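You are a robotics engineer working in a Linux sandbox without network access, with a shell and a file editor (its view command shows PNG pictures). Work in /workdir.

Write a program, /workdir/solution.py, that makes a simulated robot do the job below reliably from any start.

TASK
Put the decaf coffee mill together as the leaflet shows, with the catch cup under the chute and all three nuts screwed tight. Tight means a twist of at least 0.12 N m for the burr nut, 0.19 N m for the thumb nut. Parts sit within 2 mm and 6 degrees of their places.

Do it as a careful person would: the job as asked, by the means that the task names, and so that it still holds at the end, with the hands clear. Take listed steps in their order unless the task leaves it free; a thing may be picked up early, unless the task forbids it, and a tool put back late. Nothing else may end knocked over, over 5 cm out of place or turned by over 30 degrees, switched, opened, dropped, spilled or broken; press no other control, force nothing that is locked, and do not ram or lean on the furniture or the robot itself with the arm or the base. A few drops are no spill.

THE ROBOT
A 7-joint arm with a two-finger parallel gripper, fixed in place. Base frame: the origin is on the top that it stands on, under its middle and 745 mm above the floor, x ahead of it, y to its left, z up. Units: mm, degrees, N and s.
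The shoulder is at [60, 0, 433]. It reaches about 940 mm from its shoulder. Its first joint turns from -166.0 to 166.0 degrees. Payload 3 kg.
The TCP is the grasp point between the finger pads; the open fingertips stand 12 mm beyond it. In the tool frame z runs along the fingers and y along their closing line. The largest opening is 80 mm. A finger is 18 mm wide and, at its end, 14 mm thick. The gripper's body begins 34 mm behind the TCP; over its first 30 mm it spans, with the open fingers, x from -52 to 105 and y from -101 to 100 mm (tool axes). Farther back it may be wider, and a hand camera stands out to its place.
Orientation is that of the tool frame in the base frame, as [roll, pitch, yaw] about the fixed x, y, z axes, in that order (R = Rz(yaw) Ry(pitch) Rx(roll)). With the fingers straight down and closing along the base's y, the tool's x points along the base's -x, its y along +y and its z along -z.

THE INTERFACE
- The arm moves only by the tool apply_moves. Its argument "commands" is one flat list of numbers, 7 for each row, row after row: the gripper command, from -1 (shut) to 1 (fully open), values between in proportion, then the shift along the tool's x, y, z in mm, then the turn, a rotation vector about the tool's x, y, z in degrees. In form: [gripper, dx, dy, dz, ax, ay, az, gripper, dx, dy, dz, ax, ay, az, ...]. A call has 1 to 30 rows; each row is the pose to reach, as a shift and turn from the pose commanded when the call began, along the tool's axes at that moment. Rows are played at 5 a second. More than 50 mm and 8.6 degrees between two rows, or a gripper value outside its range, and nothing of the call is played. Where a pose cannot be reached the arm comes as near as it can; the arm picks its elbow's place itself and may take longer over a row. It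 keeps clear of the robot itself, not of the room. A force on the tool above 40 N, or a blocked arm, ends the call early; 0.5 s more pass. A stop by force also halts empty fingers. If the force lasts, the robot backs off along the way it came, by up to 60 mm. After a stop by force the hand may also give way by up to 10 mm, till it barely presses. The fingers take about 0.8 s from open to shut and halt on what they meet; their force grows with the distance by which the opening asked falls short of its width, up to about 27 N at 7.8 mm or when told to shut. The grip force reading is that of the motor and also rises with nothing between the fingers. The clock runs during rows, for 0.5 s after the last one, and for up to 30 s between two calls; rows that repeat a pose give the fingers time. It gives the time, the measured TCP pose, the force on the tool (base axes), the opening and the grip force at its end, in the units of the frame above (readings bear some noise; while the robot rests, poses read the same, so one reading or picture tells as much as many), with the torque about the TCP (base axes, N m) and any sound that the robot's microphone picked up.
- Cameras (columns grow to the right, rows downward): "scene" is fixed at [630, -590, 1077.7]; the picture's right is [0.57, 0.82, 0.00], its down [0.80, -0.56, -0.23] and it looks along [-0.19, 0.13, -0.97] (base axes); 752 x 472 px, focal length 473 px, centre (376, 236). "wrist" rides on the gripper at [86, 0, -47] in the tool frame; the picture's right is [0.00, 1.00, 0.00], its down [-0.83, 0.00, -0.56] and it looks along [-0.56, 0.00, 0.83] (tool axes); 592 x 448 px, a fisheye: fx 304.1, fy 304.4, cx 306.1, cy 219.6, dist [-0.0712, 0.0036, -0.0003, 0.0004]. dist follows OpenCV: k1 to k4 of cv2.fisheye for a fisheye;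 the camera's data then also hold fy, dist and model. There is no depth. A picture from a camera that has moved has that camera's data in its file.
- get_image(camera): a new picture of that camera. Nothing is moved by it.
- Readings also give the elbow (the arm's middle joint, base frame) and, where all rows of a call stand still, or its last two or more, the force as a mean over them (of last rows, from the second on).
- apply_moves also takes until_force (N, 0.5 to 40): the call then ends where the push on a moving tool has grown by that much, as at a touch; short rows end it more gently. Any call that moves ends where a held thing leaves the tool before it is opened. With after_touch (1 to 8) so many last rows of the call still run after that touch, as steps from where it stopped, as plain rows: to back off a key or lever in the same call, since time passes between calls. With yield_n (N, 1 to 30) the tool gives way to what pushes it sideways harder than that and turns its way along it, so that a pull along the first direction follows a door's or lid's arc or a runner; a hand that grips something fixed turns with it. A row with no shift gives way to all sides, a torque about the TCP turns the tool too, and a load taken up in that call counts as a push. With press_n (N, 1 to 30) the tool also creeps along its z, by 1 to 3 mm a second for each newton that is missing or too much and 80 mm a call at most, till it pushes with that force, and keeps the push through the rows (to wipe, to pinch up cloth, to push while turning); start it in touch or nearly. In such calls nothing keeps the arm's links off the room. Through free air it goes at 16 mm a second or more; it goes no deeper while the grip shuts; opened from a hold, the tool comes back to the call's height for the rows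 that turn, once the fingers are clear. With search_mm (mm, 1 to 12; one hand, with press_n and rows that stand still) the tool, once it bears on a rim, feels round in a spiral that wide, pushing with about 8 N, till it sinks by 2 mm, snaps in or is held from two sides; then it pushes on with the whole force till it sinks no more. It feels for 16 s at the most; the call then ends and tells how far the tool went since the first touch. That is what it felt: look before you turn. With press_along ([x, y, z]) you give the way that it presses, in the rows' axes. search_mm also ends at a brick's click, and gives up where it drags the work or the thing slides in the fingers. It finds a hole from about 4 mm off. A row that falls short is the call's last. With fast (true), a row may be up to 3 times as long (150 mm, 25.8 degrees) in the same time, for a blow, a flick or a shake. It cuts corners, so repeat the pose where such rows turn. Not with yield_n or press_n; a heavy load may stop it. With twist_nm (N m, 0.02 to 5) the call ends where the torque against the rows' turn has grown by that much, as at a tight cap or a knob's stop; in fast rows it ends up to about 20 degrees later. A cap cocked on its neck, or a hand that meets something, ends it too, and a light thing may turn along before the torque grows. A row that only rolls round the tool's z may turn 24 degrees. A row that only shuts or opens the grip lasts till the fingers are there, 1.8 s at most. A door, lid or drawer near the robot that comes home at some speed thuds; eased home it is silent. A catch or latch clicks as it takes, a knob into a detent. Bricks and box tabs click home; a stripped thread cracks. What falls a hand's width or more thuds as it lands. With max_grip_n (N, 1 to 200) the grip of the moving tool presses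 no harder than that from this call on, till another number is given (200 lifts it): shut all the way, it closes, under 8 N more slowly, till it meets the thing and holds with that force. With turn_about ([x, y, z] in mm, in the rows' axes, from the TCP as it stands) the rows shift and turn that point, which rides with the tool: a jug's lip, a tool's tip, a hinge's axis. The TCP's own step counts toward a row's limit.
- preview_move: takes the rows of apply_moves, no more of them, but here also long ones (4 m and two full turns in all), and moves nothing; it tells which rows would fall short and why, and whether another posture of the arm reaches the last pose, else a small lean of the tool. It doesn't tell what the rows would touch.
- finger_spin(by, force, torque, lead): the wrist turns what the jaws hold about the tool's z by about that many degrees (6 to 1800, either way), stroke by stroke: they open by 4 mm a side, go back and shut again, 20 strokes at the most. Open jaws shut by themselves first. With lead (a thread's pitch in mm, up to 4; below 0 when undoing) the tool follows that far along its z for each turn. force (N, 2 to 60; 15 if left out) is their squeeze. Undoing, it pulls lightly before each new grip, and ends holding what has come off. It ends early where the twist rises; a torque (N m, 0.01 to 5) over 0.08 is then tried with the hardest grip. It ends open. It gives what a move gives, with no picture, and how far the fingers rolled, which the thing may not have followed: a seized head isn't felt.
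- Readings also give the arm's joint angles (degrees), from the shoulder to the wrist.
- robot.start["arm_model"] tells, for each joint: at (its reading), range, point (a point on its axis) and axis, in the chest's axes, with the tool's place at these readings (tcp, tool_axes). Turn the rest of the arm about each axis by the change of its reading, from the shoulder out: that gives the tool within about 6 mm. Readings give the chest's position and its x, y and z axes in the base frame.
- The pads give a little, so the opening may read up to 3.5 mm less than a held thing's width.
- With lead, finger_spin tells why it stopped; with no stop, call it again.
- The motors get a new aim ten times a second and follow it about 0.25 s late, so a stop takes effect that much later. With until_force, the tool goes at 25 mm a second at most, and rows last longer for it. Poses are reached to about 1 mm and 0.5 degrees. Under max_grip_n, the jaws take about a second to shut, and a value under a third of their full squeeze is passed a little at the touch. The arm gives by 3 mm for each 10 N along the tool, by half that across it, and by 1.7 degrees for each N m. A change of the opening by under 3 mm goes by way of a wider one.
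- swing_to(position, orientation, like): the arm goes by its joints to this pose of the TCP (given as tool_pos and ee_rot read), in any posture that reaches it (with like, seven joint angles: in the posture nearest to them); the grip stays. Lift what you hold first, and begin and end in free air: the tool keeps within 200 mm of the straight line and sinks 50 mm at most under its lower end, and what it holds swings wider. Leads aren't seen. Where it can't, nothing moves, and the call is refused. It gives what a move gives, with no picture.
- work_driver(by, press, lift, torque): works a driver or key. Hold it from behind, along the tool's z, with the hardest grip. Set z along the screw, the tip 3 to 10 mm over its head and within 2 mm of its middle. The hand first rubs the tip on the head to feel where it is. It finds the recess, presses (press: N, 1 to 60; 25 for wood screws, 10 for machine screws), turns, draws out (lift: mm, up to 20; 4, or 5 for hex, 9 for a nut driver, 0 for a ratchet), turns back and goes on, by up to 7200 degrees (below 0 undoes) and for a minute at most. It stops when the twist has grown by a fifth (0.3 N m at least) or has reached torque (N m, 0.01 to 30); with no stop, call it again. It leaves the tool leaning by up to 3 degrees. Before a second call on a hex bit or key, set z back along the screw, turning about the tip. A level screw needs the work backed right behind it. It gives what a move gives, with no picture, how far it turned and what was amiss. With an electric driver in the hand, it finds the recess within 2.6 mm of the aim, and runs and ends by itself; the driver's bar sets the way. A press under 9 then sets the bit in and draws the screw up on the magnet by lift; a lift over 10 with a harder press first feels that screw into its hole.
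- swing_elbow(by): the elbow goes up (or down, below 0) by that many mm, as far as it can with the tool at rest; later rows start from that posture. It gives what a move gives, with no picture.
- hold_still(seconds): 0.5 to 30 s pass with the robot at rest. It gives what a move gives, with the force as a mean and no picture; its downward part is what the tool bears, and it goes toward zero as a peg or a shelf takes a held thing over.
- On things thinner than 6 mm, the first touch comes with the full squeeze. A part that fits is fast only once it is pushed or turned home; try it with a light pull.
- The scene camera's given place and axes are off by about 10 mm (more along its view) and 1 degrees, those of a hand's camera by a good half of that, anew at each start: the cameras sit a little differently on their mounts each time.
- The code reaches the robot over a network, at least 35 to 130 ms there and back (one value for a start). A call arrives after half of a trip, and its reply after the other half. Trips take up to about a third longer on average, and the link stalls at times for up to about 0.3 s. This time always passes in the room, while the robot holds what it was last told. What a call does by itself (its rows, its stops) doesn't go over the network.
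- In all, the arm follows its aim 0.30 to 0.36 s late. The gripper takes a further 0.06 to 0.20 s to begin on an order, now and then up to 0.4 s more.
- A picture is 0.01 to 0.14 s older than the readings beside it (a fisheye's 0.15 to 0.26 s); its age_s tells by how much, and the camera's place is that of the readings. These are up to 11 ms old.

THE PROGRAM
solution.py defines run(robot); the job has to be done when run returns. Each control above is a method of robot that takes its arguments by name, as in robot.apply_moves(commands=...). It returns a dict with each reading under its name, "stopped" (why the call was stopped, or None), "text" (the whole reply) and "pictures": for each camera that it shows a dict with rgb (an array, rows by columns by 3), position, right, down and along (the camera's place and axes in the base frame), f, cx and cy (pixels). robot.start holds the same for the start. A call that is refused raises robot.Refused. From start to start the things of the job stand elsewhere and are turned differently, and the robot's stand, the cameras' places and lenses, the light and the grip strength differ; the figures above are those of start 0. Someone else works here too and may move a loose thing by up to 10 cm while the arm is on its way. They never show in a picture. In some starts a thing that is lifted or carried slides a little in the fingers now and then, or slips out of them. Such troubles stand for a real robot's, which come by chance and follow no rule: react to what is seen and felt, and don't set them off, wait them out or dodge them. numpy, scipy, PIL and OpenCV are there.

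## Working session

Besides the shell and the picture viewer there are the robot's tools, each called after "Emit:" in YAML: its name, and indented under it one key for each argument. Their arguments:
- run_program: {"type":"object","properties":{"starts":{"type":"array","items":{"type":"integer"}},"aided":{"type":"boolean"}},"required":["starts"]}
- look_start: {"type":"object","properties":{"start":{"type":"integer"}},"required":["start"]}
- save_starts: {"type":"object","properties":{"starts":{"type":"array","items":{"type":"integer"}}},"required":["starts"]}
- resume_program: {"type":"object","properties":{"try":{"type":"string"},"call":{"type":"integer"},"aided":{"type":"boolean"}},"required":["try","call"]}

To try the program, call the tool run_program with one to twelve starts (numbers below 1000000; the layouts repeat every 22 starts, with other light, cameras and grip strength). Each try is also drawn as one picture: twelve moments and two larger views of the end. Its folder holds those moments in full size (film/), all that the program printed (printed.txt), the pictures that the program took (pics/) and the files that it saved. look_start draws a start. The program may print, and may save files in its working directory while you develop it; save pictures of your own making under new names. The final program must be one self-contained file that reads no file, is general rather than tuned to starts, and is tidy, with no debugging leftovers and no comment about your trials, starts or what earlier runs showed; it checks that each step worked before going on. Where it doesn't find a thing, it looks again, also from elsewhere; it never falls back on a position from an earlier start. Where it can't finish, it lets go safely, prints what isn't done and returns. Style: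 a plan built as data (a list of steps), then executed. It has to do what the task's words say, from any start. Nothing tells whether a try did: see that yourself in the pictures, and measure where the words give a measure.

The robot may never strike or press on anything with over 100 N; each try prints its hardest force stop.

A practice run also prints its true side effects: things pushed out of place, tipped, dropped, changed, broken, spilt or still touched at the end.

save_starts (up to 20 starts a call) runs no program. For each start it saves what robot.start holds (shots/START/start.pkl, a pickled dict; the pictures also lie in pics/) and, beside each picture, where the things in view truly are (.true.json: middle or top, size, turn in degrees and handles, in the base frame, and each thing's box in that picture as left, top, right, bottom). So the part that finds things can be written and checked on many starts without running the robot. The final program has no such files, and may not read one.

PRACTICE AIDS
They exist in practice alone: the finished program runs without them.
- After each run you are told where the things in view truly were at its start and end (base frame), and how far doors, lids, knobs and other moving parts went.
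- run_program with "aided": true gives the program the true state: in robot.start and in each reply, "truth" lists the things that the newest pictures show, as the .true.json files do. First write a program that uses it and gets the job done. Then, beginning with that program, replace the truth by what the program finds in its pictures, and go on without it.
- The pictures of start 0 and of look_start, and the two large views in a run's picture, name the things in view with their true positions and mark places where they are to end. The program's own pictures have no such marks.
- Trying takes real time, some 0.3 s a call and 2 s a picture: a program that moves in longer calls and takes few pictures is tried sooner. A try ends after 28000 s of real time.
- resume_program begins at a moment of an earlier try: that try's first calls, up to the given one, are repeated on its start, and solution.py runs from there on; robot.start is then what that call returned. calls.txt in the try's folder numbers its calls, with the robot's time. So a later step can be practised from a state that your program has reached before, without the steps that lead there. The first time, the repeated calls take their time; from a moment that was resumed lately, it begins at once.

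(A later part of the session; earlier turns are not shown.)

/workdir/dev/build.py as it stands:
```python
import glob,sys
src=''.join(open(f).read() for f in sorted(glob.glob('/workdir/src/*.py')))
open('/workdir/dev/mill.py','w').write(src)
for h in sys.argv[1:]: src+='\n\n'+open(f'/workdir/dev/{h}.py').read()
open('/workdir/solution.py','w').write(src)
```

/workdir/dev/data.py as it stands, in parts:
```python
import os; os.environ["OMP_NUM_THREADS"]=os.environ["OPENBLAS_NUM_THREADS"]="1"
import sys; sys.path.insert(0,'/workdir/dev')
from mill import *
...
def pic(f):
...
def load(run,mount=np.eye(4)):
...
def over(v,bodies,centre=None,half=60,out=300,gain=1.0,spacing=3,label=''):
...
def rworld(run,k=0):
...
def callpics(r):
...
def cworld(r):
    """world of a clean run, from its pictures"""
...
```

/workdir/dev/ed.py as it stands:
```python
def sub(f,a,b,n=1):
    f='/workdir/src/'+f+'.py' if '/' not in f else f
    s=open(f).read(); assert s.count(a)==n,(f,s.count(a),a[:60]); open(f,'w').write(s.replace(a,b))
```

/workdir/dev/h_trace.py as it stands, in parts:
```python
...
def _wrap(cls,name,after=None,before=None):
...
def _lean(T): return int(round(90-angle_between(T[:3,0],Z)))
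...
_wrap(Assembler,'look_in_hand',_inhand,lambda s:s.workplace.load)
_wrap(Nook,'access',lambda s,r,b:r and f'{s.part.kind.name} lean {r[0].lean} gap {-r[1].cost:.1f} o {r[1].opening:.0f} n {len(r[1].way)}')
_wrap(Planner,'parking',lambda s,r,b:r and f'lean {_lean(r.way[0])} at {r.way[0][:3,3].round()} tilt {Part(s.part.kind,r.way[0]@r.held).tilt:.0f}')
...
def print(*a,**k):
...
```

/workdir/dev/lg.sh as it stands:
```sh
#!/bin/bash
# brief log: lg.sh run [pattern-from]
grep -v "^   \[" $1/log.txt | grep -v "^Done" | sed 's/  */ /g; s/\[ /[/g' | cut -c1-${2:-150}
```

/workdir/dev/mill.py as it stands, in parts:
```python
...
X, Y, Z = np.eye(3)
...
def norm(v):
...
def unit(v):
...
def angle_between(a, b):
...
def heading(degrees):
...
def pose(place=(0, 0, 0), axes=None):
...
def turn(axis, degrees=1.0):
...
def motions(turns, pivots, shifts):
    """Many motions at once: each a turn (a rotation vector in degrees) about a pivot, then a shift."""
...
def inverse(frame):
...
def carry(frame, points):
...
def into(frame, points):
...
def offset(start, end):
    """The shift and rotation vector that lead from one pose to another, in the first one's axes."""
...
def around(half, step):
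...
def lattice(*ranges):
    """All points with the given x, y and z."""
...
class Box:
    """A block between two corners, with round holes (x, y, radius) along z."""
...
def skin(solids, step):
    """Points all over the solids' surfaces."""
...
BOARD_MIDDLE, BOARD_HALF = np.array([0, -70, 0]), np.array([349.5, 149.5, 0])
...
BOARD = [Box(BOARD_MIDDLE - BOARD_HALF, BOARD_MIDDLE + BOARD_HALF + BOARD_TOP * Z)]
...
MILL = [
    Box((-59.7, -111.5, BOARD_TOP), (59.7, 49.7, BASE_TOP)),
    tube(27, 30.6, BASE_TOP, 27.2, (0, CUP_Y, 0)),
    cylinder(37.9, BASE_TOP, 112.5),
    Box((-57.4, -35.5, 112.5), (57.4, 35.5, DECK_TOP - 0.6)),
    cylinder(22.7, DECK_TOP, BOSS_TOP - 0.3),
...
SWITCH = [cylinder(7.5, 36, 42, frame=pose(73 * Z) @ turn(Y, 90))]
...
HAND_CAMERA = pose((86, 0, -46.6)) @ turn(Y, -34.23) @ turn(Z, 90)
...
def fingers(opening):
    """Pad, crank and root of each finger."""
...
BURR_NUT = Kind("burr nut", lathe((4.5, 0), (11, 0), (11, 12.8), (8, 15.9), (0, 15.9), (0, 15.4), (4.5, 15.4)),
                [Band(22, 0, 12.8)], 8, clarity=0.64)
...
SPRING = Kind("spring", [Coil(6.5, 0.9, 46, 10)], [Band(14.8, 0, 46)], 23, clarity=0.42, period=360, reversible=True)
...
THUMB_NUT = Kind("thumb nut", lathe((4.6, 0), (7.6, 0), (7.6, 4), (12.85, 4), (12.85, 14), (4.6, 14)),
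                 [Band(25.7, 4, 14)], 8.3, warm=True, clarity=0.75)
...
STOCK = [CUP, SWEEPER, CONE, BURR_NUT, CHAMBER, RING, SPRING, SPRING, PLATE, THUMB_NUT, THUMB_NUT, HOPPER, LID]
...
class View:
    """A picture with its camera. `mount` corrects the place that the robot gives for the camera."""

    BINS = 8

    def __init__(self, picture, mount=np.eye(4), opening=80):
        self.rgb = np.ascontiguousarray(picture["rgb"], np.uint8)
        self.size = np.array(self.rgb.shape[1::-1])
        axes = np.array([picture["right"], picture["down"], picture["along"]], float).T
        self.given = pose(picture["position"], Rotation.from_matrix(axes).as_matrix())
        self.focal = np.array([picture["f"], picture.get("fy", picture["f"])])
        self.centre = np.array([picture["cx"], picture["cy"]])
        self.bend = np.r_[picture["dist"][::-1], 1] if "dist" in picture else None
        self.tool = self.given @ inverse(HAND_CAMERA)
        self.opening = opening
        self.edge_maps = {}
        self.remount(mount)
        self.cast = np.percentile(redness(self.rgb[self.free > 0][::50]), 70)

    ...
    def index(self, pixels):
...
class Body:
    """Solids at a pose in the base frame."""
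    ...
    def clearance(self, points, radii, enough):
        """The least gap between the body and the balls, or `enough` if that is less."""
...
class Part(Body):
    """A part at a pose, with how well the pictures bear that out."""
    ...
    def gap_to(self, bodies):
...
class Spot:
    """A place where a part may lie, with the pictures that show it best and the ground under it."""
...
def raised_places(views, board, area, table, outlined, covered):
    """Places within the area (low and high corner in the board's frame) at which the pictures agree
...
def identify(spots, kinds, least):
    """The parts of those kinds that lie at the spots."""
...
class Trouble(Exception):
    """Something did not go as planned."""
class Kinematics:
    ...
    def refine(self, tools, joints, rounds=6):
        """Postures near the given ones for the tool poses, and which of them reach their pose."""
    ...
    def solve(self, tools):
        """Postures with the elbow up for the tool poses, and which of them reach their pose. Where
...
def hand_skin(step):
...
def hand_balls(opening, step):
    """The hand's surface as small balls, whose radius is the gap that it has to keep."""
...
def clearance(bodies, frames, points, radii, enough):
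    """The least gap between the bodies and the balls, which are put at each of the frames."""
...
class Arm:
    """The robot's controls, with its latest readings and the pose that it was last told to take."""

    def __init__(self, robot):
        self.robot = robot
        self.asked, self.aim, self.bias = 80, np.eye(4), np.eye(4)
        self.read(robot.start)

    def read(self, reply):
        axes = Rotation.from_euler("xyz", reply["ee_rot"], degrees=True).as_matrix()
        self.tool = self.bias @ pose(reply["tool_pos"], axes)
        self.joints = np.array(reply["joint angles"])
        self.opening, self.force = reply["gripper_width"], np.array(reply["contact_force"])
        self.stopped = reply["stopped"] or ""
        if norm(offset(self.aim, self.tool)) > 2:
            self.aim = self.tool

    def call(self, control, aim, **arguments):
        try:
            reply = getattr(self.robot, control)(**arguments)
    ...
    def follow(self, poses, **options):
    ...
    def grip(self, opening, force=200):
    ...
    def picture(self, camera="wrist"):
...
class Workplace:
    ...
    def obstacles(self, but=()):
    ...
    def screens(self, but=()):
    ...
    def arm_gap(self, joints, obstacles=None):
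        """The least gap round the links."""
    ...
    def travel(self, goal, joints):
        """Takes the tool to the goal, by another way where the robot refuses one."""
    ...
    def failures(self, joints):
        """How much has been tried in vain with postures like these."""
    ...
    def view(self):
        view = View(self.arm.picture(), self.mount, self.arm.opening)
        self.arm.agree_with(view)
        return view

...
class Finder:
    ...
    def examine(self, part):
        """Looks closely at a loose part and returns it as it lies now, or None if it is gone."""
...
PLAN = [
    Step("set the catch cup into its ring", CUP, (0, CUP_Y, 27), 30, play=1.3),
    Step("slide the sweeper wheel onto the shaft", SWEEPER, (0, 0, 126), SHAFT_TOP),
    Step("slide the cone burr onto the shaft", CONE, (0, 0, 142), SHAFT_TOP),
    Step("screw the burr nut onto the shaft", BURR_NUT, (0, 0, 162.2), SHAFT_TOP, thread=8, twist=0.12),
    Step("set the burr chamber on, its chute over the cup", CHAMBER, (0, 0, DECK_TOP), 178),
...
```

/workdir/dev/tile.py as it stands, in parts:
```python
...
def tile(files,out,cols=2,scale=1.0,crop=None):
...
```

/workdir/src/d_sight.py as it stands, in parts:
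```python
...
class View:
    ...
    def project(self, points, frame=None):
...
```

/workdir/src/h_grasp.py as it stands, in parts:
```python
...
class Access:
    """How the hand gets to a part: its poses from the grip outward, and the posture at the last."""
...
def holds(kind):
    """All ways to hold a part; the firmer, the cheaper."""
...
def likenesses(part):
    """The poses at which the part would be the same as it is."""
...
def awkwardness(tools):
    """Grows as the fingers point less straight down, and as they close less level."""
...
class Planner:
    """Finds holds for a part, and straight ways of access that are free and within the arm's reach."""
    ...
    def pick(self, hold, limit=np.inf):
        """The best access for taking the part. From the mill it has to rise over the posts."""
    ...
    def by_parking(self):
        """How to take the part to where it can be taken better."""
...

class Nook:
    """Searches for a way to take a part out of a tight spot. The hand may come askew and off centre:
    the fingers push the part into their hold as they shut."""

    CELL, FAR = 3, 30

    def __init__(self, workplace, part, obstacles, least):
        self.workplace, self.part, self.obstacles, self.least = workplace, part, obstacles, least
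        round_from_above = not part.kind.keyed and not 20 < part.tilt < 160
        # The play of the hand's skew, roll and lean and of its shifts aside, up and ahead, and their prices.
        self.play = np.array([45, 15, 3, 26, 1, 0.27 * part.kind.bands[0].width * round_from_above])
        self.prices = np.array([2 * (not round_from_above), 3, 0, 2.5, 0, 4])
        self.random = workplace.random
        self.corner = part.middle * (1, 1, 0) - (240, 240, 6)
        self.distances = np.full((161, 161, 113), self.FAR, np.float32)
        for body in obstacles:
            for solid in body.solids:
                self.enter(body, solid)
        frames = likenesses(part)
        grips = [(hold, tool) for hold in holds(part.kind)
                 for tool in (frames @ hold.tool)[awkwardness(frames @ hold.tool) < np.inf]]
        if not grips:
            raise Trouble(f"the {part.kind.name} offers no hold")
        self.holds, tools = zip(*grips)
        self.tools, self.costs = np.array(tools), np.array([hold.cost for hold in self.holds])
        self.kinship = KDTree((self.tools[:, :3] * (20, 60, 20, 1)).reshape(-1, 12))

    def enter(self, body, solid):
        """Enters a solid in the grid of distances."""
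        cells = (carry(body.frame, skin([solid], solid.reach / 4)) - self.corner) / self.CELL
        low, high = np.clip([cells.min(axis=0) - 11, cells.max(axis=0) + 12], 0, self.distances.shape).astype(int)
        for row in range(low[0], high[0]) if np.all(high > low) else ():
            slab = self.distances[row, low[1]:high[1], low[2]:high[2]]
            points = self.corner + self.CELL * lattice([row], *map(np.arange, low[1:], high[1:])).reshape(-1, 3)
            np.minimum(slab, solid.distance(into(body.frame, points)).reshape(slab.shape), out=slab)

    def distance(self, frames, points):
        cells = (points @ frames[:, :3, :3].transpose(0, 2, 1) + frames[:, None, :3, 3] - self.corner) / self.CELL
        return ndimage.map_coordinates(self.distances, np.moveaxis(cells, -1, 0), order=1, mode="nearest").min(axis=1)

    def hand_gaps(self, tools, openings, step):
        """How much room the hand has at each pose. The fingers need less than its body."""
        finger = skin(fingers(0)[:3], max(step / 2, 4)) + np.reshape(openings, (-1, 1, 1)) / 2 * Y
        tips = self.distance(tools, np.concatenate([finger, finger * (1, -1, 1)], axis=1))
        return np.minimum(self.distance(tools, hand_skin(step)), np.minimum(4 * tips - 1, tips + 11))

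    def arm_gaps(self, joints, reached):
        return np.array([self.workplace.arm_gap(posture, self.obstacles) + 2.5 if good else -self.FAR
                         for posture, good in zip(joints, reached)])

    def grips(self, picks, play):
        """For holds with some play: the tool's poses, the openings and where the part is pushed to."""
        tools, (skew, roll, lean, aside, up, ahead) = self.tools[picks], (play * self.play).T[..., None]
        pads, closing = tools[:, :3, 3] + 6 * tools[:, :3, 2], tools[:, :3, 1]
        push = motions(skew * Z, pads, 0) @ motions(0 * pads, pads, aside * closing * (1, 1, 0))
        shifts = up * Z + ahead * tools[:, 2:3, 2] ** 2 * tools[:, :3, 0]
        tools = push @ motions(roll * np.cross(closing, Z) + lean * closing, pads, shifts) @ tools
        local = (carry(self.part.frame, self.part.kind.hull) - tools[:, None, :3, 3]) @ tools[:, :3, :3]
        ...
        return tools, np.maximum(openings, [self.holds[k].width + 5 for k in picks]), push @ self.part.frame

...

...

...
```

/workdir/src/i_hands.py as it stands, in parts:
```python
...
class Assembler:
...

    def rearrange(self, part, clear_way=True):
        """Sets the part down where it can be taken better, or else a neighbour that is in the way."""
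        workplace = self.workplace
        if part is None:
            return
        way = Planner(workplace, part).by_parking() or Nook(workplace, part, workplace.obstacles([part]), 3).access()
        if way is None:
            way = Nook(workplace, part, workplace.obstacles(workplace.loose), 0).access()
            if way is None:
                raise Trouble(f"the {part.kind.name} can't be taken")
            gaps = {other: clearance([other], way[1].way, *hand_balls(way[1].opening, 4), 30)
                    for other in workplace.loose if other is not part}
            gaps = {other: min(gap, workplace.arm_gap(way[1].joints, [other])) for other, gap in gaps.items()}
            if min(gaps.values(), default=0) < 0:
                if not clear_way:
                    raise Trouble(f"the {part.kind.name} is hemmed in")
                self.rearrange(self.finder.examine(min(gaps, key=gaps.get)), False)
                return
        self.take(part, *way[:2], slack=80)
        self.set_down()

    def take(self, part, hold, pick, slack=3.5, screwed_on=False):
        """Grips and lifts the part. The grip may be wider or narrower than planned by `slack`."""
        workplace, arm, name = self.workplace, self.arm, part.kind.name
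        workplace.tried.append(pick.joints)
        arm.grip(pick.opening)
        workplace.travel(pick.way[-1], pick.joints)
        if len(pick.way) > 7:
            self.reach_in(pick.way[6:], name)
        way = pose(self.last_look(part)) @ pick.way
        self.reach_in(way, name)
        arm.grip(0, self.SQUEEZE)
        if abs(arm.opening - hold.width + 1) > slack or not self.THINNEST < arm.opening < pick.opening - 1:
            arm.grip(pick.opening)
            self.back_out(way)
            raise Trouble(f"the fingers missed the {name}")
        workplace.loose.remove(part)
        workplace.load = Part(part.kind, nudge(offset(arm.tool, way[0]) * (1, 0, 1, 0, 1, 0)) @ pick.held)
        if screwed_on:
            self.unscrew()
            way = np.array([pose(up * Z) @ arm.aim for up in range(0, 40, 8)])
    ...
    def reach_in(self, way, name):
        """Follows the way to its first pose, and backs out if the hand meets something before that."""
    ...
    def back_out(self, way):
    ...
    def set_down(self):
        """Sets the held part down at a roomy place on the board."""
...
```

```bash
cd /workdir && cp -r src versions/src_v1b && cat > /tmp/e1.py <<'E'
import sys; sys.path.insert(0,'/workdir/dev')
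from ed import sub
# A: the camera's given place
sub('d_sight','''    """A picture with its camera. `mount` corrects the place that the robot gives for the camera."""
''','''    """A picture with its camera. The robot gives the hand's camera at `camera` in the tool's frame;
    `mount` corrects that place."""
''')
sub('d_sight','mount=np.eye(4), opening=80):','mount=np.eye(4), opening=80, camera=HAND_CAMERA):')
sub('d_sight','self.given @ inverse(HAND_CAMERA)','self.given @ inverse(camera)')
sub('g_cell','View(self.arm.picture(), self.mount, self.arm.opening)','View(self.arm.picture(), self.mount, self.arm.opening, self.arm.camera)')
sub('f_arm','''    """The robot's controls, with its latest readings and the pose that it was last told to take."""

    def __init__(self, robot):
        self.robot = robot
        self.asked, self.aim, self.bias = 80, np.eye(4), np.eye(4)
        self.read(robot.start)
''','''    """The robot's controls, with its latest readings and the pose that it was last told to take."""

    NOISE = 2        # poses that read closer together than this may be the same

    def __init__(self, robot):
        self.robot = robot
        self.asked, self.aim, self.bias = 80, np.eye(4), np.eye(4)
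        self.read(robot.start)
        shift = into(self.tool @ HAND_CAMERA, robot.start["pictures"]["wrist"]["position"])
        self.camera = HAND_CAMERA @ pose(shift * (np.abs(shift) > self.NOISE))
''')
sub('f_arm','norm(offset(self.aim, self.tool)) > 2:','norm(offset(self.aim, self.tool)) > self.NOISE:')

s=open('/workdir/src/h_grasp.py').read()
s=s[:s.index('class Nook:')]+'''class Nook:
    """The room round a part in a tight spot. A way for the hand has to keep the least gap, in a
    posture that has been tried in vain less often than patience allows."""

    CELL, FAR = 3, 30

    def __init__(self, workplace, part, obstacles, least=3, patience=2):
        self.workplace, self.part, self.obstacles = workplace, part, obstacles
        self.least, self.patience, self.random = least, patience, workplace.random
        self.shell = skin(part.solids, part.kind.reach / 3.5)
        self.corner = part.middle * (1, 1, 0) - (240, 240, 6)
        self.distances = np.full((161, 161, 113), self.FAR, np.float32)
        for body in obstacles:
            self.enter(body)

    def enter(self, body):
        """Enters a body in the grid of distances."""
        for solid in body.solids:
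            cells = (carry(body.frame, skin([solid], solid.reach / 4)) - self.corner) / self.CELL
            low, high = np.clip([cells.min(axis=0) - 11, cells.max(axis=0) + 12], 0, self.distances.shape).astype(int)
            for row in range(low[0], high[0]) if np.all(high > low) else ():
                slab = self.distances[row, low[1]:high[1], low[2]:high[2]]
                points = self.corner + self.CELL * lattice([row], *map(np.arange, low[1:], high[1:])).reshape(-1, 3)
                np.minimum(slab, solid.distance(into(body.frame, points)).reshape(slab.shape), out=slab)

    def distance(self, frames, points):
        cells = (points @ frames[:, :3, :3].transpose(0, 2, 1) + frames[:, None, :3, 3] - self.corner) / self.CELL
        return ndimage.map_coordinates(self.distances, np.moveaxis(cells, -1, 0), order=1, mode="nearest").min(axis=1)

    def hand_gaps(self, tools, openings, step):
        """How much room the hand has at each pose. The fingers need less than its body."""
        finger = skin(fingers(0)[:3], max(step / 2, 4)) + np.reshape(openings, (-1, 1, 1)) / 2 * Y
        tips = self.distance(tools, np.concatenate([finger, finger * (1, -1, 1)], axis=1))
        return np.minimum(self.distance(tools, hand_skin(step)), np.minimum(4 * tips - 1, tips + 11))

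    def arm_gaps(self, joints, reached):
        usable = reached & (self.workplace.failures(joints) < self.patience)
        return np.array([self.workplace.arm_gap(posture, self.obstacles) + 2.5 if good else -self.FAR
                         for posture, good in zip(joints, usable)])

    def sliding_gaps(self, frames):
        """How much room the part has where it is pushed to. It needs next to none."""
        return 10 * self.distance(pose(1.5 * Z) @ frames, self.shell) + 11

    def step_out(self, tool, joints, opening, load):
        """The best small step upward: the gap, the tool's pose and the posture after it."""
        astride = clearance([self.part], tool, *hand_balls(opening, 4), 9) < 8
        closing, best = tool[:3, 1], np.array([Z, 0 * Z])
        for spread in (0.8, 0.3):
            trials = best + self.random.normal(0, spread, (300, 2, 3)) * np.linspace(0, 1.5, 300)[:, None, None]
            shifts, turns = trials.transpose(1, 0, 2)
            shifts[:, 2] = np.maximum(shifts[:, 2], 0.5)
            if astride:
                shifts, turns = shifts - np.outer(shifts @ closing, closing), turns[:, :1] * closing
            tools = motions(1.2 * turns, tool[:3, 3], 7 * unit(shifts)) @ tool
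            merits = 2 * unit(shifts)[:, 2] - 0.3 * norm(turns)
            room = 5 * self.distance(tools, load) + 3
            keep = np.argsort(-merits - np.minimum(self.hand_gaps(tools, opening, 12), room))[:25]
            postures, reached = self.workplace.kinematics.refine(tools[keep], joints)
            gaps = np.min([self.hand_gaps(tools[keep], opening, 3), room[keep], self.arm_gaps(postures, reached)], 0)
            k = np.argmax(gaps + merits[keep])
            best = trials[keep[k]]
        return gaps[k], tools[keep[k]], postures[k]

    def way_out(self, tool, opening, load):
        """Small steps from the tool's pose out into free air, and the posture there. The load's
        points ride with the tool."""
        way, joints = [tool], self.workplace.kinematics.solve(tool)[0][0]
        while len(way) < 24:
            gap, tool, joints = self.step_out(tool, joints, opening, load)
            if gap < self.least:
                break
            way.append(tool)
            if gap > 23 and len(way) > 6:
                return np.array(way), joints
        return None


class Tongs(Nook):
    """Searches for a way to take the part out. The hand may come askew and off centre: the fingers
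    push the part into their hold as they shut."""

    def __init__(self, workplace, part, obstacles, **terms):
        super().__init__(workplace, part, obstacles, **terms)
        # The play of the hand's skew, roll and lean and of its shifts aside, up and ahead, and their prices.
        self.play, self.prices = np.array([25, 15, 3, 26, 1, 0.0]), np.array([2, 3, 0, 2.5, 0, 4])
        if not part.kind.keyed and not 20 < part.tilt < 160:
            self.play[[0, 5]], self.prices[0] = (45, 0.27 * part.kind.bands[0].width), 0
        frames = likenesses(part)
        grips = [(hold, tool) for hold in holds(part.kind)
                 for tool in (frames @ hold.tool)[awkwardness(frames @ hold.tool) < np.inf]]
        self.holds, self.tools = [hold for hold, _ in grips], np.reshape([tool for _, tool in grips], (-1, 4, 4))
        self.costs = np.array([hold.cost for hold in self.holds])
        self.kinship = KDTree((self.tools[:, :3] * (20, 60, 20, 1)).reshape(-1, 12))

    def grips(self, picks, play):
        """For holds with some play: the tool's poses, the openings and where the part is pushed to."""
        tools, (skew, roll, lean, aside, up, ahead) = self.tools[picks], (play * self.play).T[..., None]
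        pads, closing = tools[:, :3, 3] + 6 * tools[:, :3, 2], tools[:, :3, 1]
        push = motions(skew * Z, pads, 0) @ motions(0 * pads, pads, aside * closing * (1, 1, 0))
        shifts = up * Z + ahead * tools[:, 2:3, 2] ** 2 * tools[:, :3, 0]
        tools = push @ motions(roll * np.cross(closing, Z) + lean * closing, pads, shifts) @ tools
        local = (carry(self.part.frame, self.shell) - tools[:, None, :3, 3]) @ tools[:, :3, :3]
        openings = 5 + 2 * np.max(np.abs(local[..., 1]) * (np.abs(local[..., 0]) < 13) * (local[..., 2] < 16), axis=1)
        return tools, np.maximum(openings, [self.holds[k].width + 5 for k in picks]), push @ self.part.frame

    def rate(self, picks, play, step):
        tools, openings, pushed = self.grips(picks, play)
        return np.min([self.hand_gaps(tools, openings, step), np.where(openings > 80, 78 - openings, 11),
                       self.hand_gaps(tools, [self.holds[k].width for k in picks], 60) + 3,
                       self.sliding_gaps(pushed)], axis=0)

    def best_grips(self):
        """Breeds holds with play toward the most room, and returns the best of them."""
        picks = self.random.integers(len(self.tools), size=60000)
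        play = self.random.uniform(-1, 1, (len(picks), 6)) * self.random.choice((0.2, 1), (len(picks), 6))
        for spread in (0.3, 0.2, 0.15, 0.12, 0.1, 0.08, 0.06, 0.05, 0.04, 0.03, 0):
            for step, count in ((50, 1500), (12, 200), (3, 200)):
                batches = np.array_split(np.arange(len(picks)), 20)
                gaps = np.concatenate([self.rate(picks[batch], play[batch], step) for batch in batches])
                keep = self.fittest(picks, play, gaps, count)
                picks, play, gaps = picks[keep], play[keep], gaps[keep]
            gaps = np.minimum(gaps, self.arm_gaps(*self.workplace.kinematics.solve(self.grips(picks, play)[0])))
            keep = self.fittest(picks, play, gaps, 40)
            if not spread:
                return [(picks[[k]], play[[k]], gaps[k]) for k in keep if gaps[k] > self.least]
            akin = self.kinship.query(self.kinship.data[picks[keep]], 40)[1].T.ravel()
            picks, play = np.r_[np.tile(picks[keep], 20), akin % len(self.tools)], np.tile(play[keep], (60, 1))
            play[len(keep):] += self.random.normal(0, spread, play[len(keep):].shape) * (0.4, 1, 2, 0.6, 2, 2)
            play = np.clip(play, -1, 1)

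    def fittest(self, picks, play, gaps, count):
        costs = 3 * self.costs[picks] + np.abs(play) @ self.prices - gaps - 4 * np.minimum(gaps - 4.5, 0)
        return np.argsort(costs)[:count]

    def access(self):
        """A hold with its access, or None."""
        for picks, play, gap in self.best_grips()[::4] if self.holds else ():
            (tool,), (opening,), _ = self.grips(picks, play)
            held = inverse(self.tools[picks[0]]) @ self.part.frame
            out = self.way_out(tool, opening, carry(held, self.shell))
            if out is not None:
                return self.holds[picks[0]], Access(*out, opening, held, -gap)
        return None


class Rake(Nook):
    """Searches for a way to push the part with the fingertips to where it has more room."""

    OPENING, LEAD = 8, 3.5               # the gap between the fingers, and that to the part at first
    STAGES = np.arange(48, -1, -8)       # how far the hand has pushed

    def gain(self, side):
        """How much room a push toward that side wins; none if it is barred or leads off the board."""
        shifts = np.array([pose(far * heading(side)) for far in self.STAGES])
        ends = shifts[[0, -1]] @ pose(self.part.middle)
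        outside = (np.abs(into(self.workplace.board, ends[:, :3, 3]) - BOARD_MIDDLE) - BOARD_HALF)[:, :2].max(axis=1)
        if outside[0] > max(outside[1] + 8, -15) or self.sliding_gaps(shifts[:-1] @ self.part.frame).min() < 0:
            return 0
        walls = [body for body in self.obstacles if body is not self.workplace.room and body.solids is not BOARD]
        after, before = (clearance(walls, end, 80 * Z[None], 0, 200) for end in ends)
        return after - before

    def behind(self, side, yaw, lean):
        """The tool's pose with the fingertips just over the ground, and just behind the part."""
        frame = pose(self.part.middle * (1, 1, 0)) @ turn(Z, side)
        tool = turn(Z, yaw) @ turn(X, 180) @ turn(Y, lean)
        part, tips = into(frame, carry(self.part.frame, self.shell)), carry(tool, skin(fingers(self.OPENING), 4))
        up = part[:, 2].min() + 2.5 - tips[:, 2].min()
        tips = tips[tips[:, 2] + up < part[:, 2].max() + 1]
        return frame @ pose((part[:, 0].min() - self.LEAD - tips[:, 0].max(), -tips[:, 1].mean(), up)) @ tool

    def access(self):
        """No hold, with an access that ends in the push; or None."""
        gains = {side: self.gain(side) for side in range(0, 360, 10)}
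        options = [(side, yaw, lean) for side, yaw, lean in itertools.product(gains, range(0, 360, 90), around(60, 5))
                   if gains[side] > 12]
        if not options:
            return None
        starts = np.array([self.behind(*option) for option in options])
        sides, yaws, leans = np.transpose(options)
        pushes = np.array([motions(0 * heading(sides), 0 * Z, far * heading(sides)) @ starts for far in self.STAGES])
        joints, reached = self.workplace.kinematics.solve(starts)
        gaps = [self.hand_gaps(tools, self.OPENING, 6) for tools in pushes] + [self.arm_gaps(joints, reached)]
        gaps += [self.arm_gaps(*self.workplace.kinematics.refine(pushes[0], joints))]
        self.enter(self.part)
        gaps = np.min(gaps + [self.hand_gaps(starts, self.OPENING, 6)], axis=0)
        costs = 3 * (yaws % 180 > 0) + (leans / 40) ** 2 - np.minimum(gaps, 8) - [gains[side] / 6 for side in sides]
        for k in sorted(np.flatnonzero(gaps > self.least), key=costs.__getitem__)[:20:2]:
            out = self.way_out(starts[k], self.OPENING, np.zeros((1, 3)))
            if out is not None:
                pushed = inverse(starts[k]) @ pose(-self.LEAD * heading(sides[k])) @ self.part.frame
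                return None, Access(np.vstack([pushes[:-1, k], out[0]]), out[1], self.OPENING, pushed, -gaps[k])
        return None
'''
open('/workdir/src/h_grasp.py','w').write(s)

s=open('/workdir/src/i_hands.py').read()
a=s.index('    def rearrange('); b=s.index('    def take(')
s=s[:a]+'''    def rearrange(self, part, clear_way=True):
        """Brings the part to where it can be taken better, or else a neighbour that is in the way."""
        workplace = self.workplace
        if part is None:
            return
        way = Planner(workplace, part).by_parking() or Tongs(workplace, part, workplace.obstacles([part])).access()
        if way is None:
            nook = workplace, part, workplace.obstacles(workplace.loose)
            way = Tongs(*nook).access() or Rake(*nook).access() or Tongs(*nook, least=0, patience=7).access()
            if way is None:
                raise Trouble(f"the {part.kind.name} can't be taken")
            neighbour = self.hindrance(part, way[1])
            if neighbour is not None:
                if not clear_way:
                    raise Trouble(f"the {part.kind.name} is hemmed in")
                self.rearrange(self.finder.examine(neighbour), False)
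                return
        if way[0] is None:
            self.push(part, way[1])
        else:
            self.take(part, *way[:2], slack=80)
            self.set_down()

    def hindrance(self, part, access):
        """The other loose part that is most in the way of the access, if any."""
        gaps = {other: min(clearance([other], access.way, *hand_balls(access.opening, 4), 30),
                           Part(part.kind, access.way[0] @ access.held).gap_to([other]) + 1,
                           self.workplace.arm_gap(access.joints, [other]))
                for other in self.workplace.loose if other is not part}
        return min((other for other in gaps if gaps[other] < 0), key=gaps.get, default=None)

    def go_to(self, access):
        """Takes the open hand to where the access begins."""
        self.workplace.tried.append(access.joints)
        self.arm.grip(access.opening)
        self.workplace.travel(access.way[-1], access.joints)

    def push(self, part, access):
        self.go_to(access)
        self.reach_in(access.way, part.kind.name)
        self.back_out(access.way)
        self.workplace.loose.remove(part)
        self.workplace.loose.insert(0, Part(part.kind, access.way[0] @ access.held))

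'''+s[b:]
open('/workdir/src/i_hands.py','w').write(s)
sub('i_hands','''        workplace.tried.append(pick.joints)
        arm.grip(pick.opening)
        workplace.travel(pick.way[-1], pick.joints)
        if len''','''        self.go_to(pick)
        if len''')
sub('/workdir/dev/h_trace.py',"_wrap(Nook,'access',lambda s,r,b:r and f'{s.part.kind.name} lean {r[0].lean} gap {-r[1].cost:.1f} o {r[1].opening:.0f} n {len(r[1].way)}')",
"""_wrap(Tongs,'access',lambda s,r,b:r and f'{s.part.kind.name} lean {r[0].lean} gap {-r[1].cost:.1f} o {r[1].opening:.0f} n {len(r[1].way)}')
_wrap(Rake,'access',lambda s,r,b:r and f'RAKE {s.part.kind.name} to {(r[1].way[0]@r[1].held@pose(s.part.kind.middle))[:3,3]} lean {_lean(r[1].way[0])} gap {-r[1].cost:.1f} n {len(r[1].way)}')""")
E
python3 /tmp/e1.py && python3 dev/build.py h_log h_trace h_prep && python3 dev/lint.py; cat > dev/k1.py <<'E'
import sys
sys.path.insert(0,'dev')
from data import *
def show(n,r,t):
    if r is None: print(n,None,f'{time.time()-t:.0f}s'); return
    h,a=r; w=a.way[0]
    print(n,f'{time.time()-t:.0f}s',h and h.lean,'gap',round(-a.cost,1),'o',round(a.opening),'n',len(a.way),'tcp',w[:3,3],'y',w[:3,1],'z',w[:3,2],'part to',(w@a.held@pose(p.kind.middle))[:3,3])
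def trial(W,p):
    nook=W,p,W.obstacles(W.loose)
    for n,f in (('tongs',lambda:Tongs(*nook)),('rake',lambda:Rake(*nook)),('lax',lambda:Tongs(*nook,least=0,patience=7))):
        t=time.time(); show(n,f().access(),t)
W=rworld('runs/038_start84'); W.board=W.mill
tk=pickle.load(open('runs/038_start84/takes.pkl','rb'))[2]; i,f,sc=tk['loose'][tk['k']]
p=Part(STOCK[i],f,sc); trial(W,p)
p=[q for q in W.loose if q.kind is SPRING and q.middle[0]<-50][0]; print(p.middle,p.frame[:3,2]); trial(W,p)
W=cworld('runs/029_start124'); W.built=[Part(st.kind,W.mill@pose(st.seat)) for st in PLAN[:10]]
p=Part(THUMB_NUT,W.mill@pose((-43,-28,38))@turn(X,180)); print(p.middle); trial(W,p)
p=Part(THUMB_NUT,W.mill@pose((-31,-41,38))@turn(X,180)); print(p.middle); trial(W,p)
E
python3 dev/k1.py
```

```text
long lines []Traceback (most recent call last):
  File "/workdir/dev/k1.py", line 12, in <module>
    W=rworld('runs/038_start84'); W.board=W.mill
                                          ^^^^^^
AttributeError: 'tuple' object has no attribute 'mill'
```

```bash
cd /workdir && sed -i "s/W=rworld('runs\/038_start84');/W=rworld('runs\/038_start84')[0];/" dev/k1.py && python3 dev/k1.py
```

```text
tongs None 10s
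rake 1s None gap 7.0 o 8 n 13 tcp [-98.86 288.49  17.36] y [-1.  0.  0.] z [-0.   -0.71 -0.71] part to [-98.86 309.93   7.39]
lax None 9s
[-98.16 239.81   7.3 ] [-0.67  0.74  0.  ]
tongs 9s -40 gap 7.8 o 23 n 7 tcp [-108.53  251.5    16.96] y [-0.83 -0.56  0.  ] z [ 0.41 -0.61 -0.68] part to [-99.87 238.8    7.76]
rake None 1s
lax 9s -40 gap 7.8 o 23 n 7 tcp [-110.3   255.15   16.95] y [-0.79 -0.61 -0.  ] z [ 0.45 -0.58 -0.68] part to [-98.52 239.76   7.6 ]
[ 223.5  -467.38   31.  ]
tongs 12s -120 gap 7.9 o 72 n 7 tcp [ 206.8  -488.8    42.62] y [0.74 0.63 0.26] z [-0.44  0.73 -0.53] part to [ 205.49 -482.95   32.2 ]
rake None 8s
lax 11s -120 gap 7.8 o 72 n 7 tcp [ 206.56 -488.85   42.22] y [0.74 0.62 0.26] z [-0.43  0.73 -0.53] part to [ 205.28 -483.02   31.79]
[ 236.53 -455.41   31.  ]
tongs None 10s
rake None 7s
lax None 11s
```

Emit:
run_program:
  starts: [128,84]
  aided: true

```text
start 128: the program ran to its end; ended at 511 s after 204 calls; force stops 0; side effects: none; picture: runs/044_start128/film.png
truly, at the start (base frame, mm): catch cup middle [646.0, 319.0, 37.0], turned 90.0 degrees; sweeper wheel middle [461.0, 239.0, 20.0], turned 108.0 degrees; cone burr middle [168.0, 300.0, 22.0], turned 41.0 degrees; burr chamber middle [299.0, 454.0, 28.0], turned 88.0 degrees; ring burr middle [537.0, 263.0, 23.0], turned 151.0 degrees; bridge plate middle [110.0, 235.0, 28.0], turned -180.0 degrees; spring middle [210.0, 461.0, 35.0], turned 97.0 degrees; spring middle [-100.0, 265.0, 7.0], turned 95.0 degrees; hopper middle [-151.0, 349.0, 28.0], turned -74.0 degrees; hopper lid middle [58.0, 487.0, 22.0], turned -105.0 degrees; burr nut middle [472.0, 290.0, 20.0], turned 91.0 degrees; thumb nut middle [254.0, 144.0, 7.0], turned 145.0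 degrees; thumb nut middle [-11.0, 434.0, 19.0], turned -12.0 degrees; mill base middle [275.0, 276.0, 100.0], turned -180.0 degrees; blue parts board middle [275.0, 315.0, 14.0], turned -180.0 degrees
truly, at the end (base frame, mm): catch cup middle [646.0, 319.0, 37.0], turned 90.0 degrees; sweeper wheel middle [461.0, 239.0, 20.0], turned 108.0 degrees; cone burr middle [168.0, 300.0, 22.0], turned 41.0 degrees; burr chamber middle [299.0, 454.0, 28.0], turned 88.0 degrees; ring burr middle [537.0, 263.0, 23.0], turned 151.0 degrees; bridge plate middle [110.0, 235.0, 28.0], turned 180.0 degrees; spring middle [210.0, 461.0, 35.0], turned 97.0 degrees; spring middle [15.0, 334.0, 19.0], turned -149.0 degrees; hopper middle [354.0, 394.0, 52.0], turned 26.0 degrees; hopper lid middle [58.0, 487.0, 22.0], turned -105.0 degrees; burr nut middle [472.0, 290.0, 20.0], turned 91.0 degrees; thumb nut middle [516.0, 376.0, 19.0], turned -77.0 degrees; blue parts board middle [275.0, 315.0, 14.0], turned 180.0 degrees; mill base middle [275.0, 276.0, 100.0], turned 180.0 degrees
Trouble: the hand met something on its way to the spring

start 84: the program ran to its end; ended at 644 s after 275 calls; force stops 0; side effects: none; picture: runs/044_start84/film.png
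truly, at the start (base frame, mm): catch cup middle [646.0, 319.0, 37.0], turned 90.0 degrees; sweeper wheel middle [461.0, 239.0, 20.0], turned 108.0 degrees; cone burr middle [168.0, 300.0, 22.0], turned 41.0 degrees; burr chamber middle [299.0, 454.0, 28.0], turned 88.0 degrees; ring burr middle [537.0, 263.0, 23.0], turned 151.0 degrees; bridge plate middle [110.0, 235.0, 28.0], turned -180.0 degrees; spring middle [210.0, 461.0, 35.0], turned 97.0 degrees; spring middle [-100.0, 265.0, 7.0], turned 95.0 degrees; hopper middle [-151.0, 349.0, 28.0], turned -74.0 degrees; hopper lid middle [58.0, 487.0, 22.0], turned -105.0 degrees; burr nut middle [472.0, 290.0, 20.0], turned 91.0 degrees; thumb nut middle [254.0, 144.0, 7.0], turned 145.0 degrees; thumb nut middle [-11.0, 434.0, 19.0], turned -12.0 degrees; mill base middle [275.0, 276.0, 100.0], turned -180.0 degrees; coffee mill leaflet middle [474.0, -29.0, 133.0], turned -177.0 degrees; blue parts board middle [275.0, 315.0, 14.0], turned -180.0 degrees
truly, at the end (base frame, mm): catch cup middle [646.0, 319.0, 37.0], turned 90.0 degrees; sweeper wheel middle [461.0, 239.0, 20.0], turned 108.0 degrees; cone burr middle [168.0, 300.0, 22.0], turned 41.0 degrees; burr chamber middle [299.0, 454.0, 28.0], turned 88.0 degrees; ring burr middle [537.0, 263.0, 23.0], turned 151.0 degrees; bridge plate middle [110.0, 235.0, 28.0], turned 180.0 degrees; spring middle [210.0, 461.0, 35.0], turned 97.0 degrees; spring middle [20.0, 339.0, 19.0], turned 150.0 degrees; hopper middle [355.0, 395.0, 52.0], turned 17.0 degrees; hopper lid middle [58.0, 487.0, 22.0], turned -105.0 degrees; burr nut middle [472.0, 290.0, 20.0], turned 91.0 degrees; thumb nut middle [515.0, 375.0, 19.0], turned -124.0 degrees; thumb nut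 middle [-11.0, 434.0, 19.0], turned -12.0 degrees; blue parts board middle [275.0, 315.0, 14.0], turned 180.0 degrees; mill base middle [275.0, 276.0, 100.0], turned 180.0 degrees
Trouble: the hopper slipped out of the fingers
Trouble: the hand met something on its way to the spring
```

```bash
cd /workdir; for s in 128 84; do dev/lg.sh runs/040_start$s 150 | grep -v "look_in_hand\|last_look\|^ parking"; done; grep -A8 RAKE runs/040_start128/log.txt | cut -c1-170
```

```text
grep: runs/040_start128/log.txt: No such file or directory
grep: runs/040_start84/log.txt: No such file or directory
grep: runs/040_start128/log.txt: No such file or directory
```

```bash
cd /workdir && for s in 128 84; do dev/lg.sh runs/044_start$s 150 | grep -v "look_in_hand\|last_look\|^ parking" | tail -13; grep -B4 "^Trouble: the hand met" runs/044_start$s/log.txt | cut -c1-250; done
```

```text
 access (12s): thumb nut lean -5 gap 11.0 o 48 n 9
 examine (3s): spring [-97.9 264.9 7.4] tilt 90.0 sc 0.98 pic40 TRUE d=[-2.1 0.1 -0.4] tilt 90
 by_parking (2s): None
 access (9s): None
 access (8s): None
 access (1s): RAKE spring to [-97.94 309.4 7.38] lean 45 gap 7.0 n 13
Trouble: the hand met something on its way to the spring
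 follow_mill (4s): [-0.08 -0.15 0.05] TRUE [([275.0, 276.0], -180.0)]
 examine (3s): spring [-99.2 277.1 7.3] tilt 90.0 sc 0.91 pic46 TRUE d=[-2.8 -0.1 -0.3] tilt 90
 by_parking (2s): None
 access (10s): spring lean -50 gap 8.1 o 77 n 7
 prepare (264s): 
== set the catch cup into its ring cpu 264
   [418.3] apply p=[-144.29  298.8   146.04] e=[ 0.2  0.4 -0.3] tilt=25.8 w=8.8 F=[-0.4 -0.2 -0.1] Tz=0.0 {'max_grip_n': 200} 
   [421.3] swing p=[-94.99 249.8   57.44] e=[-0.3  0.1  0. ] tilt=45.7 w=8.8 F=[-0.5 -0.6 -0.1] Tz=0.01 dq=1 q=[112  36   2 139  21  50   2]  
   [424.9] apply p=[-98.59 258.5   18.54] e=[ -0.7 -30.4   1. ] tilt=45.1 w=8.8 F=[ 0.5  0.2 -0.3] Tz=-0.02 {'until_force': 5} stopped in row 11: TOUCH
   [427.5] apply p=[-93.89 249.4   55.94] e=[ 0.8 -0.3 -1.5] tilt=45.6 w=8.8 F=[ 0.4 -0.2 -0.2] Tz=-0.01  
Trouble: the hand met something on its way to the spring
 by_parking (8s): hold lean 45 at [-2.12 0. 61.62] c1.0 pick lean -31 c1.6 o76 put lean 45 c1.0
 examine (3s): spring [-98.9 265.4 7.3] tilt 90.0 sc 0.92 pic61 TRUE d=[-1.1 -0.4 -0.3] tilt 90
 by_parking (2s): None
 access (9s): None
 access (9s): None
 access (1s): RAKE spring to [-98.94 309.89 7.37] lean 45 gap 7.0 n 13
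Trouble: the hand met something on its way to the spring
 follow_mill (4s): [-0.12 -0.13 -0.06] TRUE [([275.0, 276.0], -180.0)]
 examine (4s): spring [-101.4 272.4 7.3] tilt 90.0 sc 0.87 pic67 TRUE d=[1.4 -0.4 -0.3] tilt 90
 by_parking (2s): None
 access (11s): spring lean -45 gap 3.8 o 80 n 8
 prepare (301s): 
== set the catch cup into its ring cpu 301
   [550.4] apply p=[-145.42  300.01  146.75] e=[-0.  -0.   0.3] tilt=25.6 w=7.2 F=[-0.1  0.5  1.2] Tz=-0.03 {'max_grip_n': 200} 
   [553.5] swing p=[-96.22 249.11  57.45] e=[ 0.2 -0.2 -0.1] tilt=45.6 w=7.2 F=[-0.1  0.1  1.2] Tz=-0.01 dq=0 q=[112  36   2 139  20  50   1]  
   [557.0] apply p=[-99.12 254.71  17.95] e=[ -0.2 -34.    0.5] tilt=45.1 w=7.2 F=[ 0.7 -0.4  0.2] Tz=0.0 {'until_force': 5} stopped in row 10: TOUCH
   [559.5] apply p=[-96.32 248.91  56.75] e=[ 0.1 -0.4 -0.8] tilt=45.5 w=7.2 F=[-0.1 -0.2 -0.1] Tz=-0.02  
Trouble: the hand met something on its way to the spring
```

```bash
cd /workdir && cat > /tmp/e2.py <<'E'
import sys; sys.path.insert(0,'/workdir/dev')
from ed import sub
sub('i_hands','''        self.go_to(access)
        self.reach_in(access.way, part.kind.name)
        self.back_out(access.way)
        self.workplace.loose.remove(part)
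        self.workplace.loose.insert(0, Part(part.kind, access.way[0] @ access.held))
''','''        """Pushes the part along as far as it goes lightly."""
        self.go_to(access)
        self.arm.follow(access.way[::-1], until_force=self.TOUCH)
        reached = access.way[self.arm.nearest(access.way[:len(Rake.STAGES)])]
        self.back_out(access.way)
        self.workplace.loose.remove(part)
        self.workplace.loose.insert(0, Part(part.kind, reached @ access.held))
''')
sub('i_hands','way[norm(way[:, :3, 3] - arm.tool[:3, 3]).argmin()::-1]','way[arm.nearest(way)::-1]')
sub('i_hands','way[norm(way[:, :3, 3] - self.arm.tool[:3, 3]).argmin():]','way[self.arm.nearest(way):]')
sub('f_arm','''    def play(self, steps''','''    def nearest(self, way):
        """The number of the way's pose that the tool is nearest to."""
        return norm(way[:, :3, 3] - self.tool[:3, 3]).argmin()

    def play(self, steps''')
E
python3 /tmp/e2.py; python3 dev/build.py h_log h_trace; cat > dev/k2.py <<'E'
import sys
sys.path.insert(0,'dev')
from data import *
r='runs/029_start124'; W=cworld(r); F=callpics(r); ks=sorted(F); M=W.mill
W.built=[Part(st.kind,W.mill@pose(st.seat)) for st in PLAN[:9]]
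top=carry(M,(0,0,170))
near=[]
for k in ks:
    if 821<k<1800:
        p=json.load(open(F[k][:-4]+'.json')); d=top-np.array(p['position'])
        if norm(d)<270 and angle_between(d,p['along'])<40: near.append((k,round(norm(d))))
print(near)
table=Body([Box((-900,-300,-30),(900,800,0))],M)
for sel in ((1262,1265,1268,1271),[k for k,d in near[:4]],[k for k,d in near[-4:]]):
    vs=[View(pic(F[j]),W.mount,42) for j in sel]
    t=time.time()
    P=raised_places(vs,M,((-76,-76,122),(76,56,200)),table,[Body(MILL+SWITCH+BOARD,M)]+W.built,[])
    print(sel,into(M,P).round().tolist(),time.time()-t)
    for kinds in ([THUMB_NUT],[SPRING,BURR_NUT]):
        t=time.time(); found=identify([Spot(p,vs,W.screens()) for p in P[:4]],kinds,0.3); print([(p.kind.name,into(M,p.middle),round(p.tilt),round(p.score,2)) for p in found],time.time()-t)
        if found and kinds==[THUMB_NUT] and sel[0]==1262: tile([over(v,found,half=45,out=300) for v in vs],'v/a.png',4)
E
python3 dev/k2.py
```

```text
[(826, 160), (831, 160), (835, 200), (838, 186), (841, 183), (844, 221), (847, 203), (851, 175), (855, 164), (912, 225), (915, 223), (918, 223), (921, 253), (1076, 108), (1080, 225), (1083, 224), (1086, 224), (1089, 224), (1262, 226), (1265, 224), (1268, 224), (1271, 224), (1424, 105), (1436, 225), (1439, 224), (1442, 224), (1445, 252), (1461, 173), (1464, 197), (1575, 105), (1587, 224), (1590, 224), (1593, 224), (1596, 252), (1732, 226), (1735, 223), (1738, 223), (1741, 223), (1763, 204), (1767, 196), (1772, 104)]
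(1262, 1265, 1268, 1271) [[64.0, -42.0, 181.0], [12.0, 54.0, 187.0], [-40.0, -48.0, 185.0], [-76.0, 36.0, 165.0], [32.0, -76.0, 173.0]] 0.4576709270477295
[] 2.0426547527313232
[('spring', array([ 41.67, -55.41,  41.06]), 60, np.float64(0.66)), ('burr nut', array([ 3.7 , 70.78, 22.99]), 90, np.float64(0.54))] 7.546528339385986
[826, 831, 835, 838] [[54.0, 54.0, 178.0], [62.0, 2.0, 188.0], [40.0, -56.0, 166.0], [2.0, -54.0, 188.0], [-68.0, -52.0, 136.0]] 0.41428661346435547
[] 0.23497724533081055
[('burr nut', array([ 60.11,  41.31, 127.05]), 88, np.float64(0.88)), ('spring', array([-17.71, -58.23,  47.4 ]), 15, np.float64(0.88))] 5.498443841934204
[1741, 1763, 1767, 1772] [[-76.0, 12.0, 173.0], [-52.0, 44.0, 172.0], [74.0, -32.0, 160.0], [60.0, -76.0, 166.0], [30.0, 54.0, 152.0], [16.0, -44.0, 168.0], [68.0, 26.0, 155.0]] 0.39657068252563477
[] 0.9969158172607422
[('spring', array([-59.52,  47.3 , 180.86]), 90, np.float64(0.69)), ('burr nut', array([-61.51,   2.7 , 184.  ]), 137, np.float64(0.57))] 7.281095743179321
```

```bash
cd /workdir && cat > dev/k2.py <<'E'
import sys
sys.path.insert(0,'dev')
from data import *
r='runs/029_start124'; W=cworld(r); F=callpics(r); ks=sorted(F); M=W.mill
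W.built=[Part(st.kind,W.mill@pose(st.seat)) for st in PLAN[:9]]
top=carry(M,(-40,0,180))
tile([over(v,[],v.project(top),half=60,out=240,label=str(j)) for j in (821,826,831,835,838,841,851,855,1086,1262,1461,1807) for v in [View(pic(F[j]),W.mount,42)]],'v/a.png',6)
E
python3 dev/k2.py; grep -n "^def edge_score" -A18 src/d_sight.py
```

```text
184:def edge_score(views, body, shifts=np.zeros((1, 3)), slack=1, spacing=3, screens=()):
185-    """The share of the body's outline that the pictures show as edges, for each shift."""
186-    votes, most = zip(*[view.edge_votes(body, shifts, slack, spacing, screens) for view in views])
187-    return np.sum(votes, axis=0) / (sum(most) + 30 / spacing)
188-
189-
190-def edge_equations(view, body, span, screens=(), spacing=2.5, search=0):
191-    """For the outline's points: how many pixels each lies off its edge, how that changes as the
192-    point moves, and its weight. The outline as a whole may first move by `search` pixels."""
193-    points, pixels, normals = view.trace(body, spacing, screens)
194-    if not len(points):
195-        return points, points, np.zeros(0), np.zeros(0)
196-    slopes = np.stack([np.sum((view.project(points + 0.01 * axis) - pixels) * normals, axis=1)
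197-                       for axis in (X, Y, Z)], axis=1) / 0.01
198-    moves = lattice(around(search, 1.5), around(search, 1.5)).reshape(-1, 2)
199-    move = moves[view.evidence(pixels + moves[:, None], normals, 2).argmax()] if search else moves[0]
200-    misses, weights = view.nearest_edges(pixels + move, normals, span)
201-    return points, slopes, misses + normals @ move, weights
202-Traceback (most recent call last):
  File "/workdir/dev/k2.py", line 7, in <module>
    tile([over(v,[],v.project(top),half=60,out=240,label=str(j)) for j in (821,826,831,835,838,841,851,855,1086,1262,1461,1807) for v in [View(pic(F[j]),W.mount,42)]],'v/a.png',6)
          ~~~~^^^^^^^^^^^^^^^^^^^^^^^^^^^^^^^^^^^^^^^^^^^^^^^^^^
  File "/workdir/dev/data.py", line 22, in over
    c=v.project(bodies[0].middle if centre is None else centre); sc=out/(2*half)
  File "/workdir/dev/mill.py", line 491, in project
    local = into(self.frame if frame is None else frame, points)
  File "/workdir/dev/mill.py", line 81, in into
    return (np.asarray(points) - frame[:3, 3]) @ frame[:3, :3]
            ~~~~~~~~~~~~~~~~~~~^~~~~~~~~~~~~~
ValueError: operands could not be broadcast together with shapes (2,) (3,) 
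```

View /workdir/v/a.png

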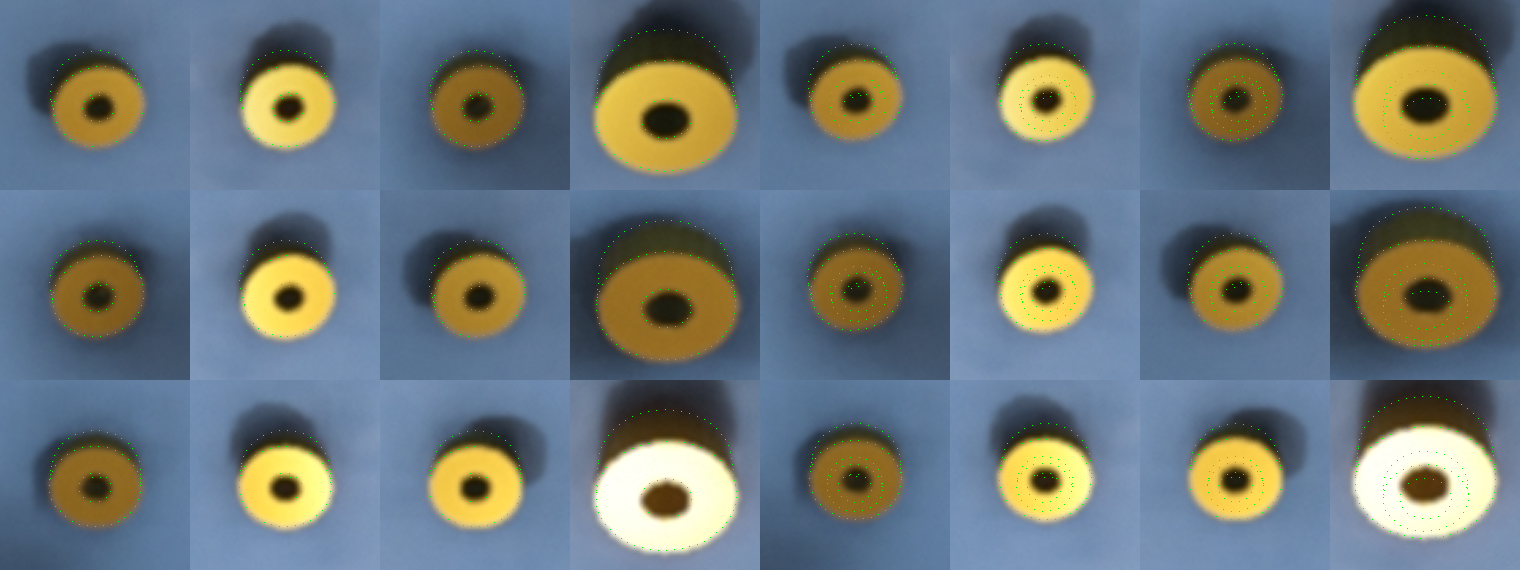

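```bash
cd /workdir && sed -i 's/v.project(top),half/top,half/' dev/k2.py && python3 dev/k2.py
```

```text
(no output)
```

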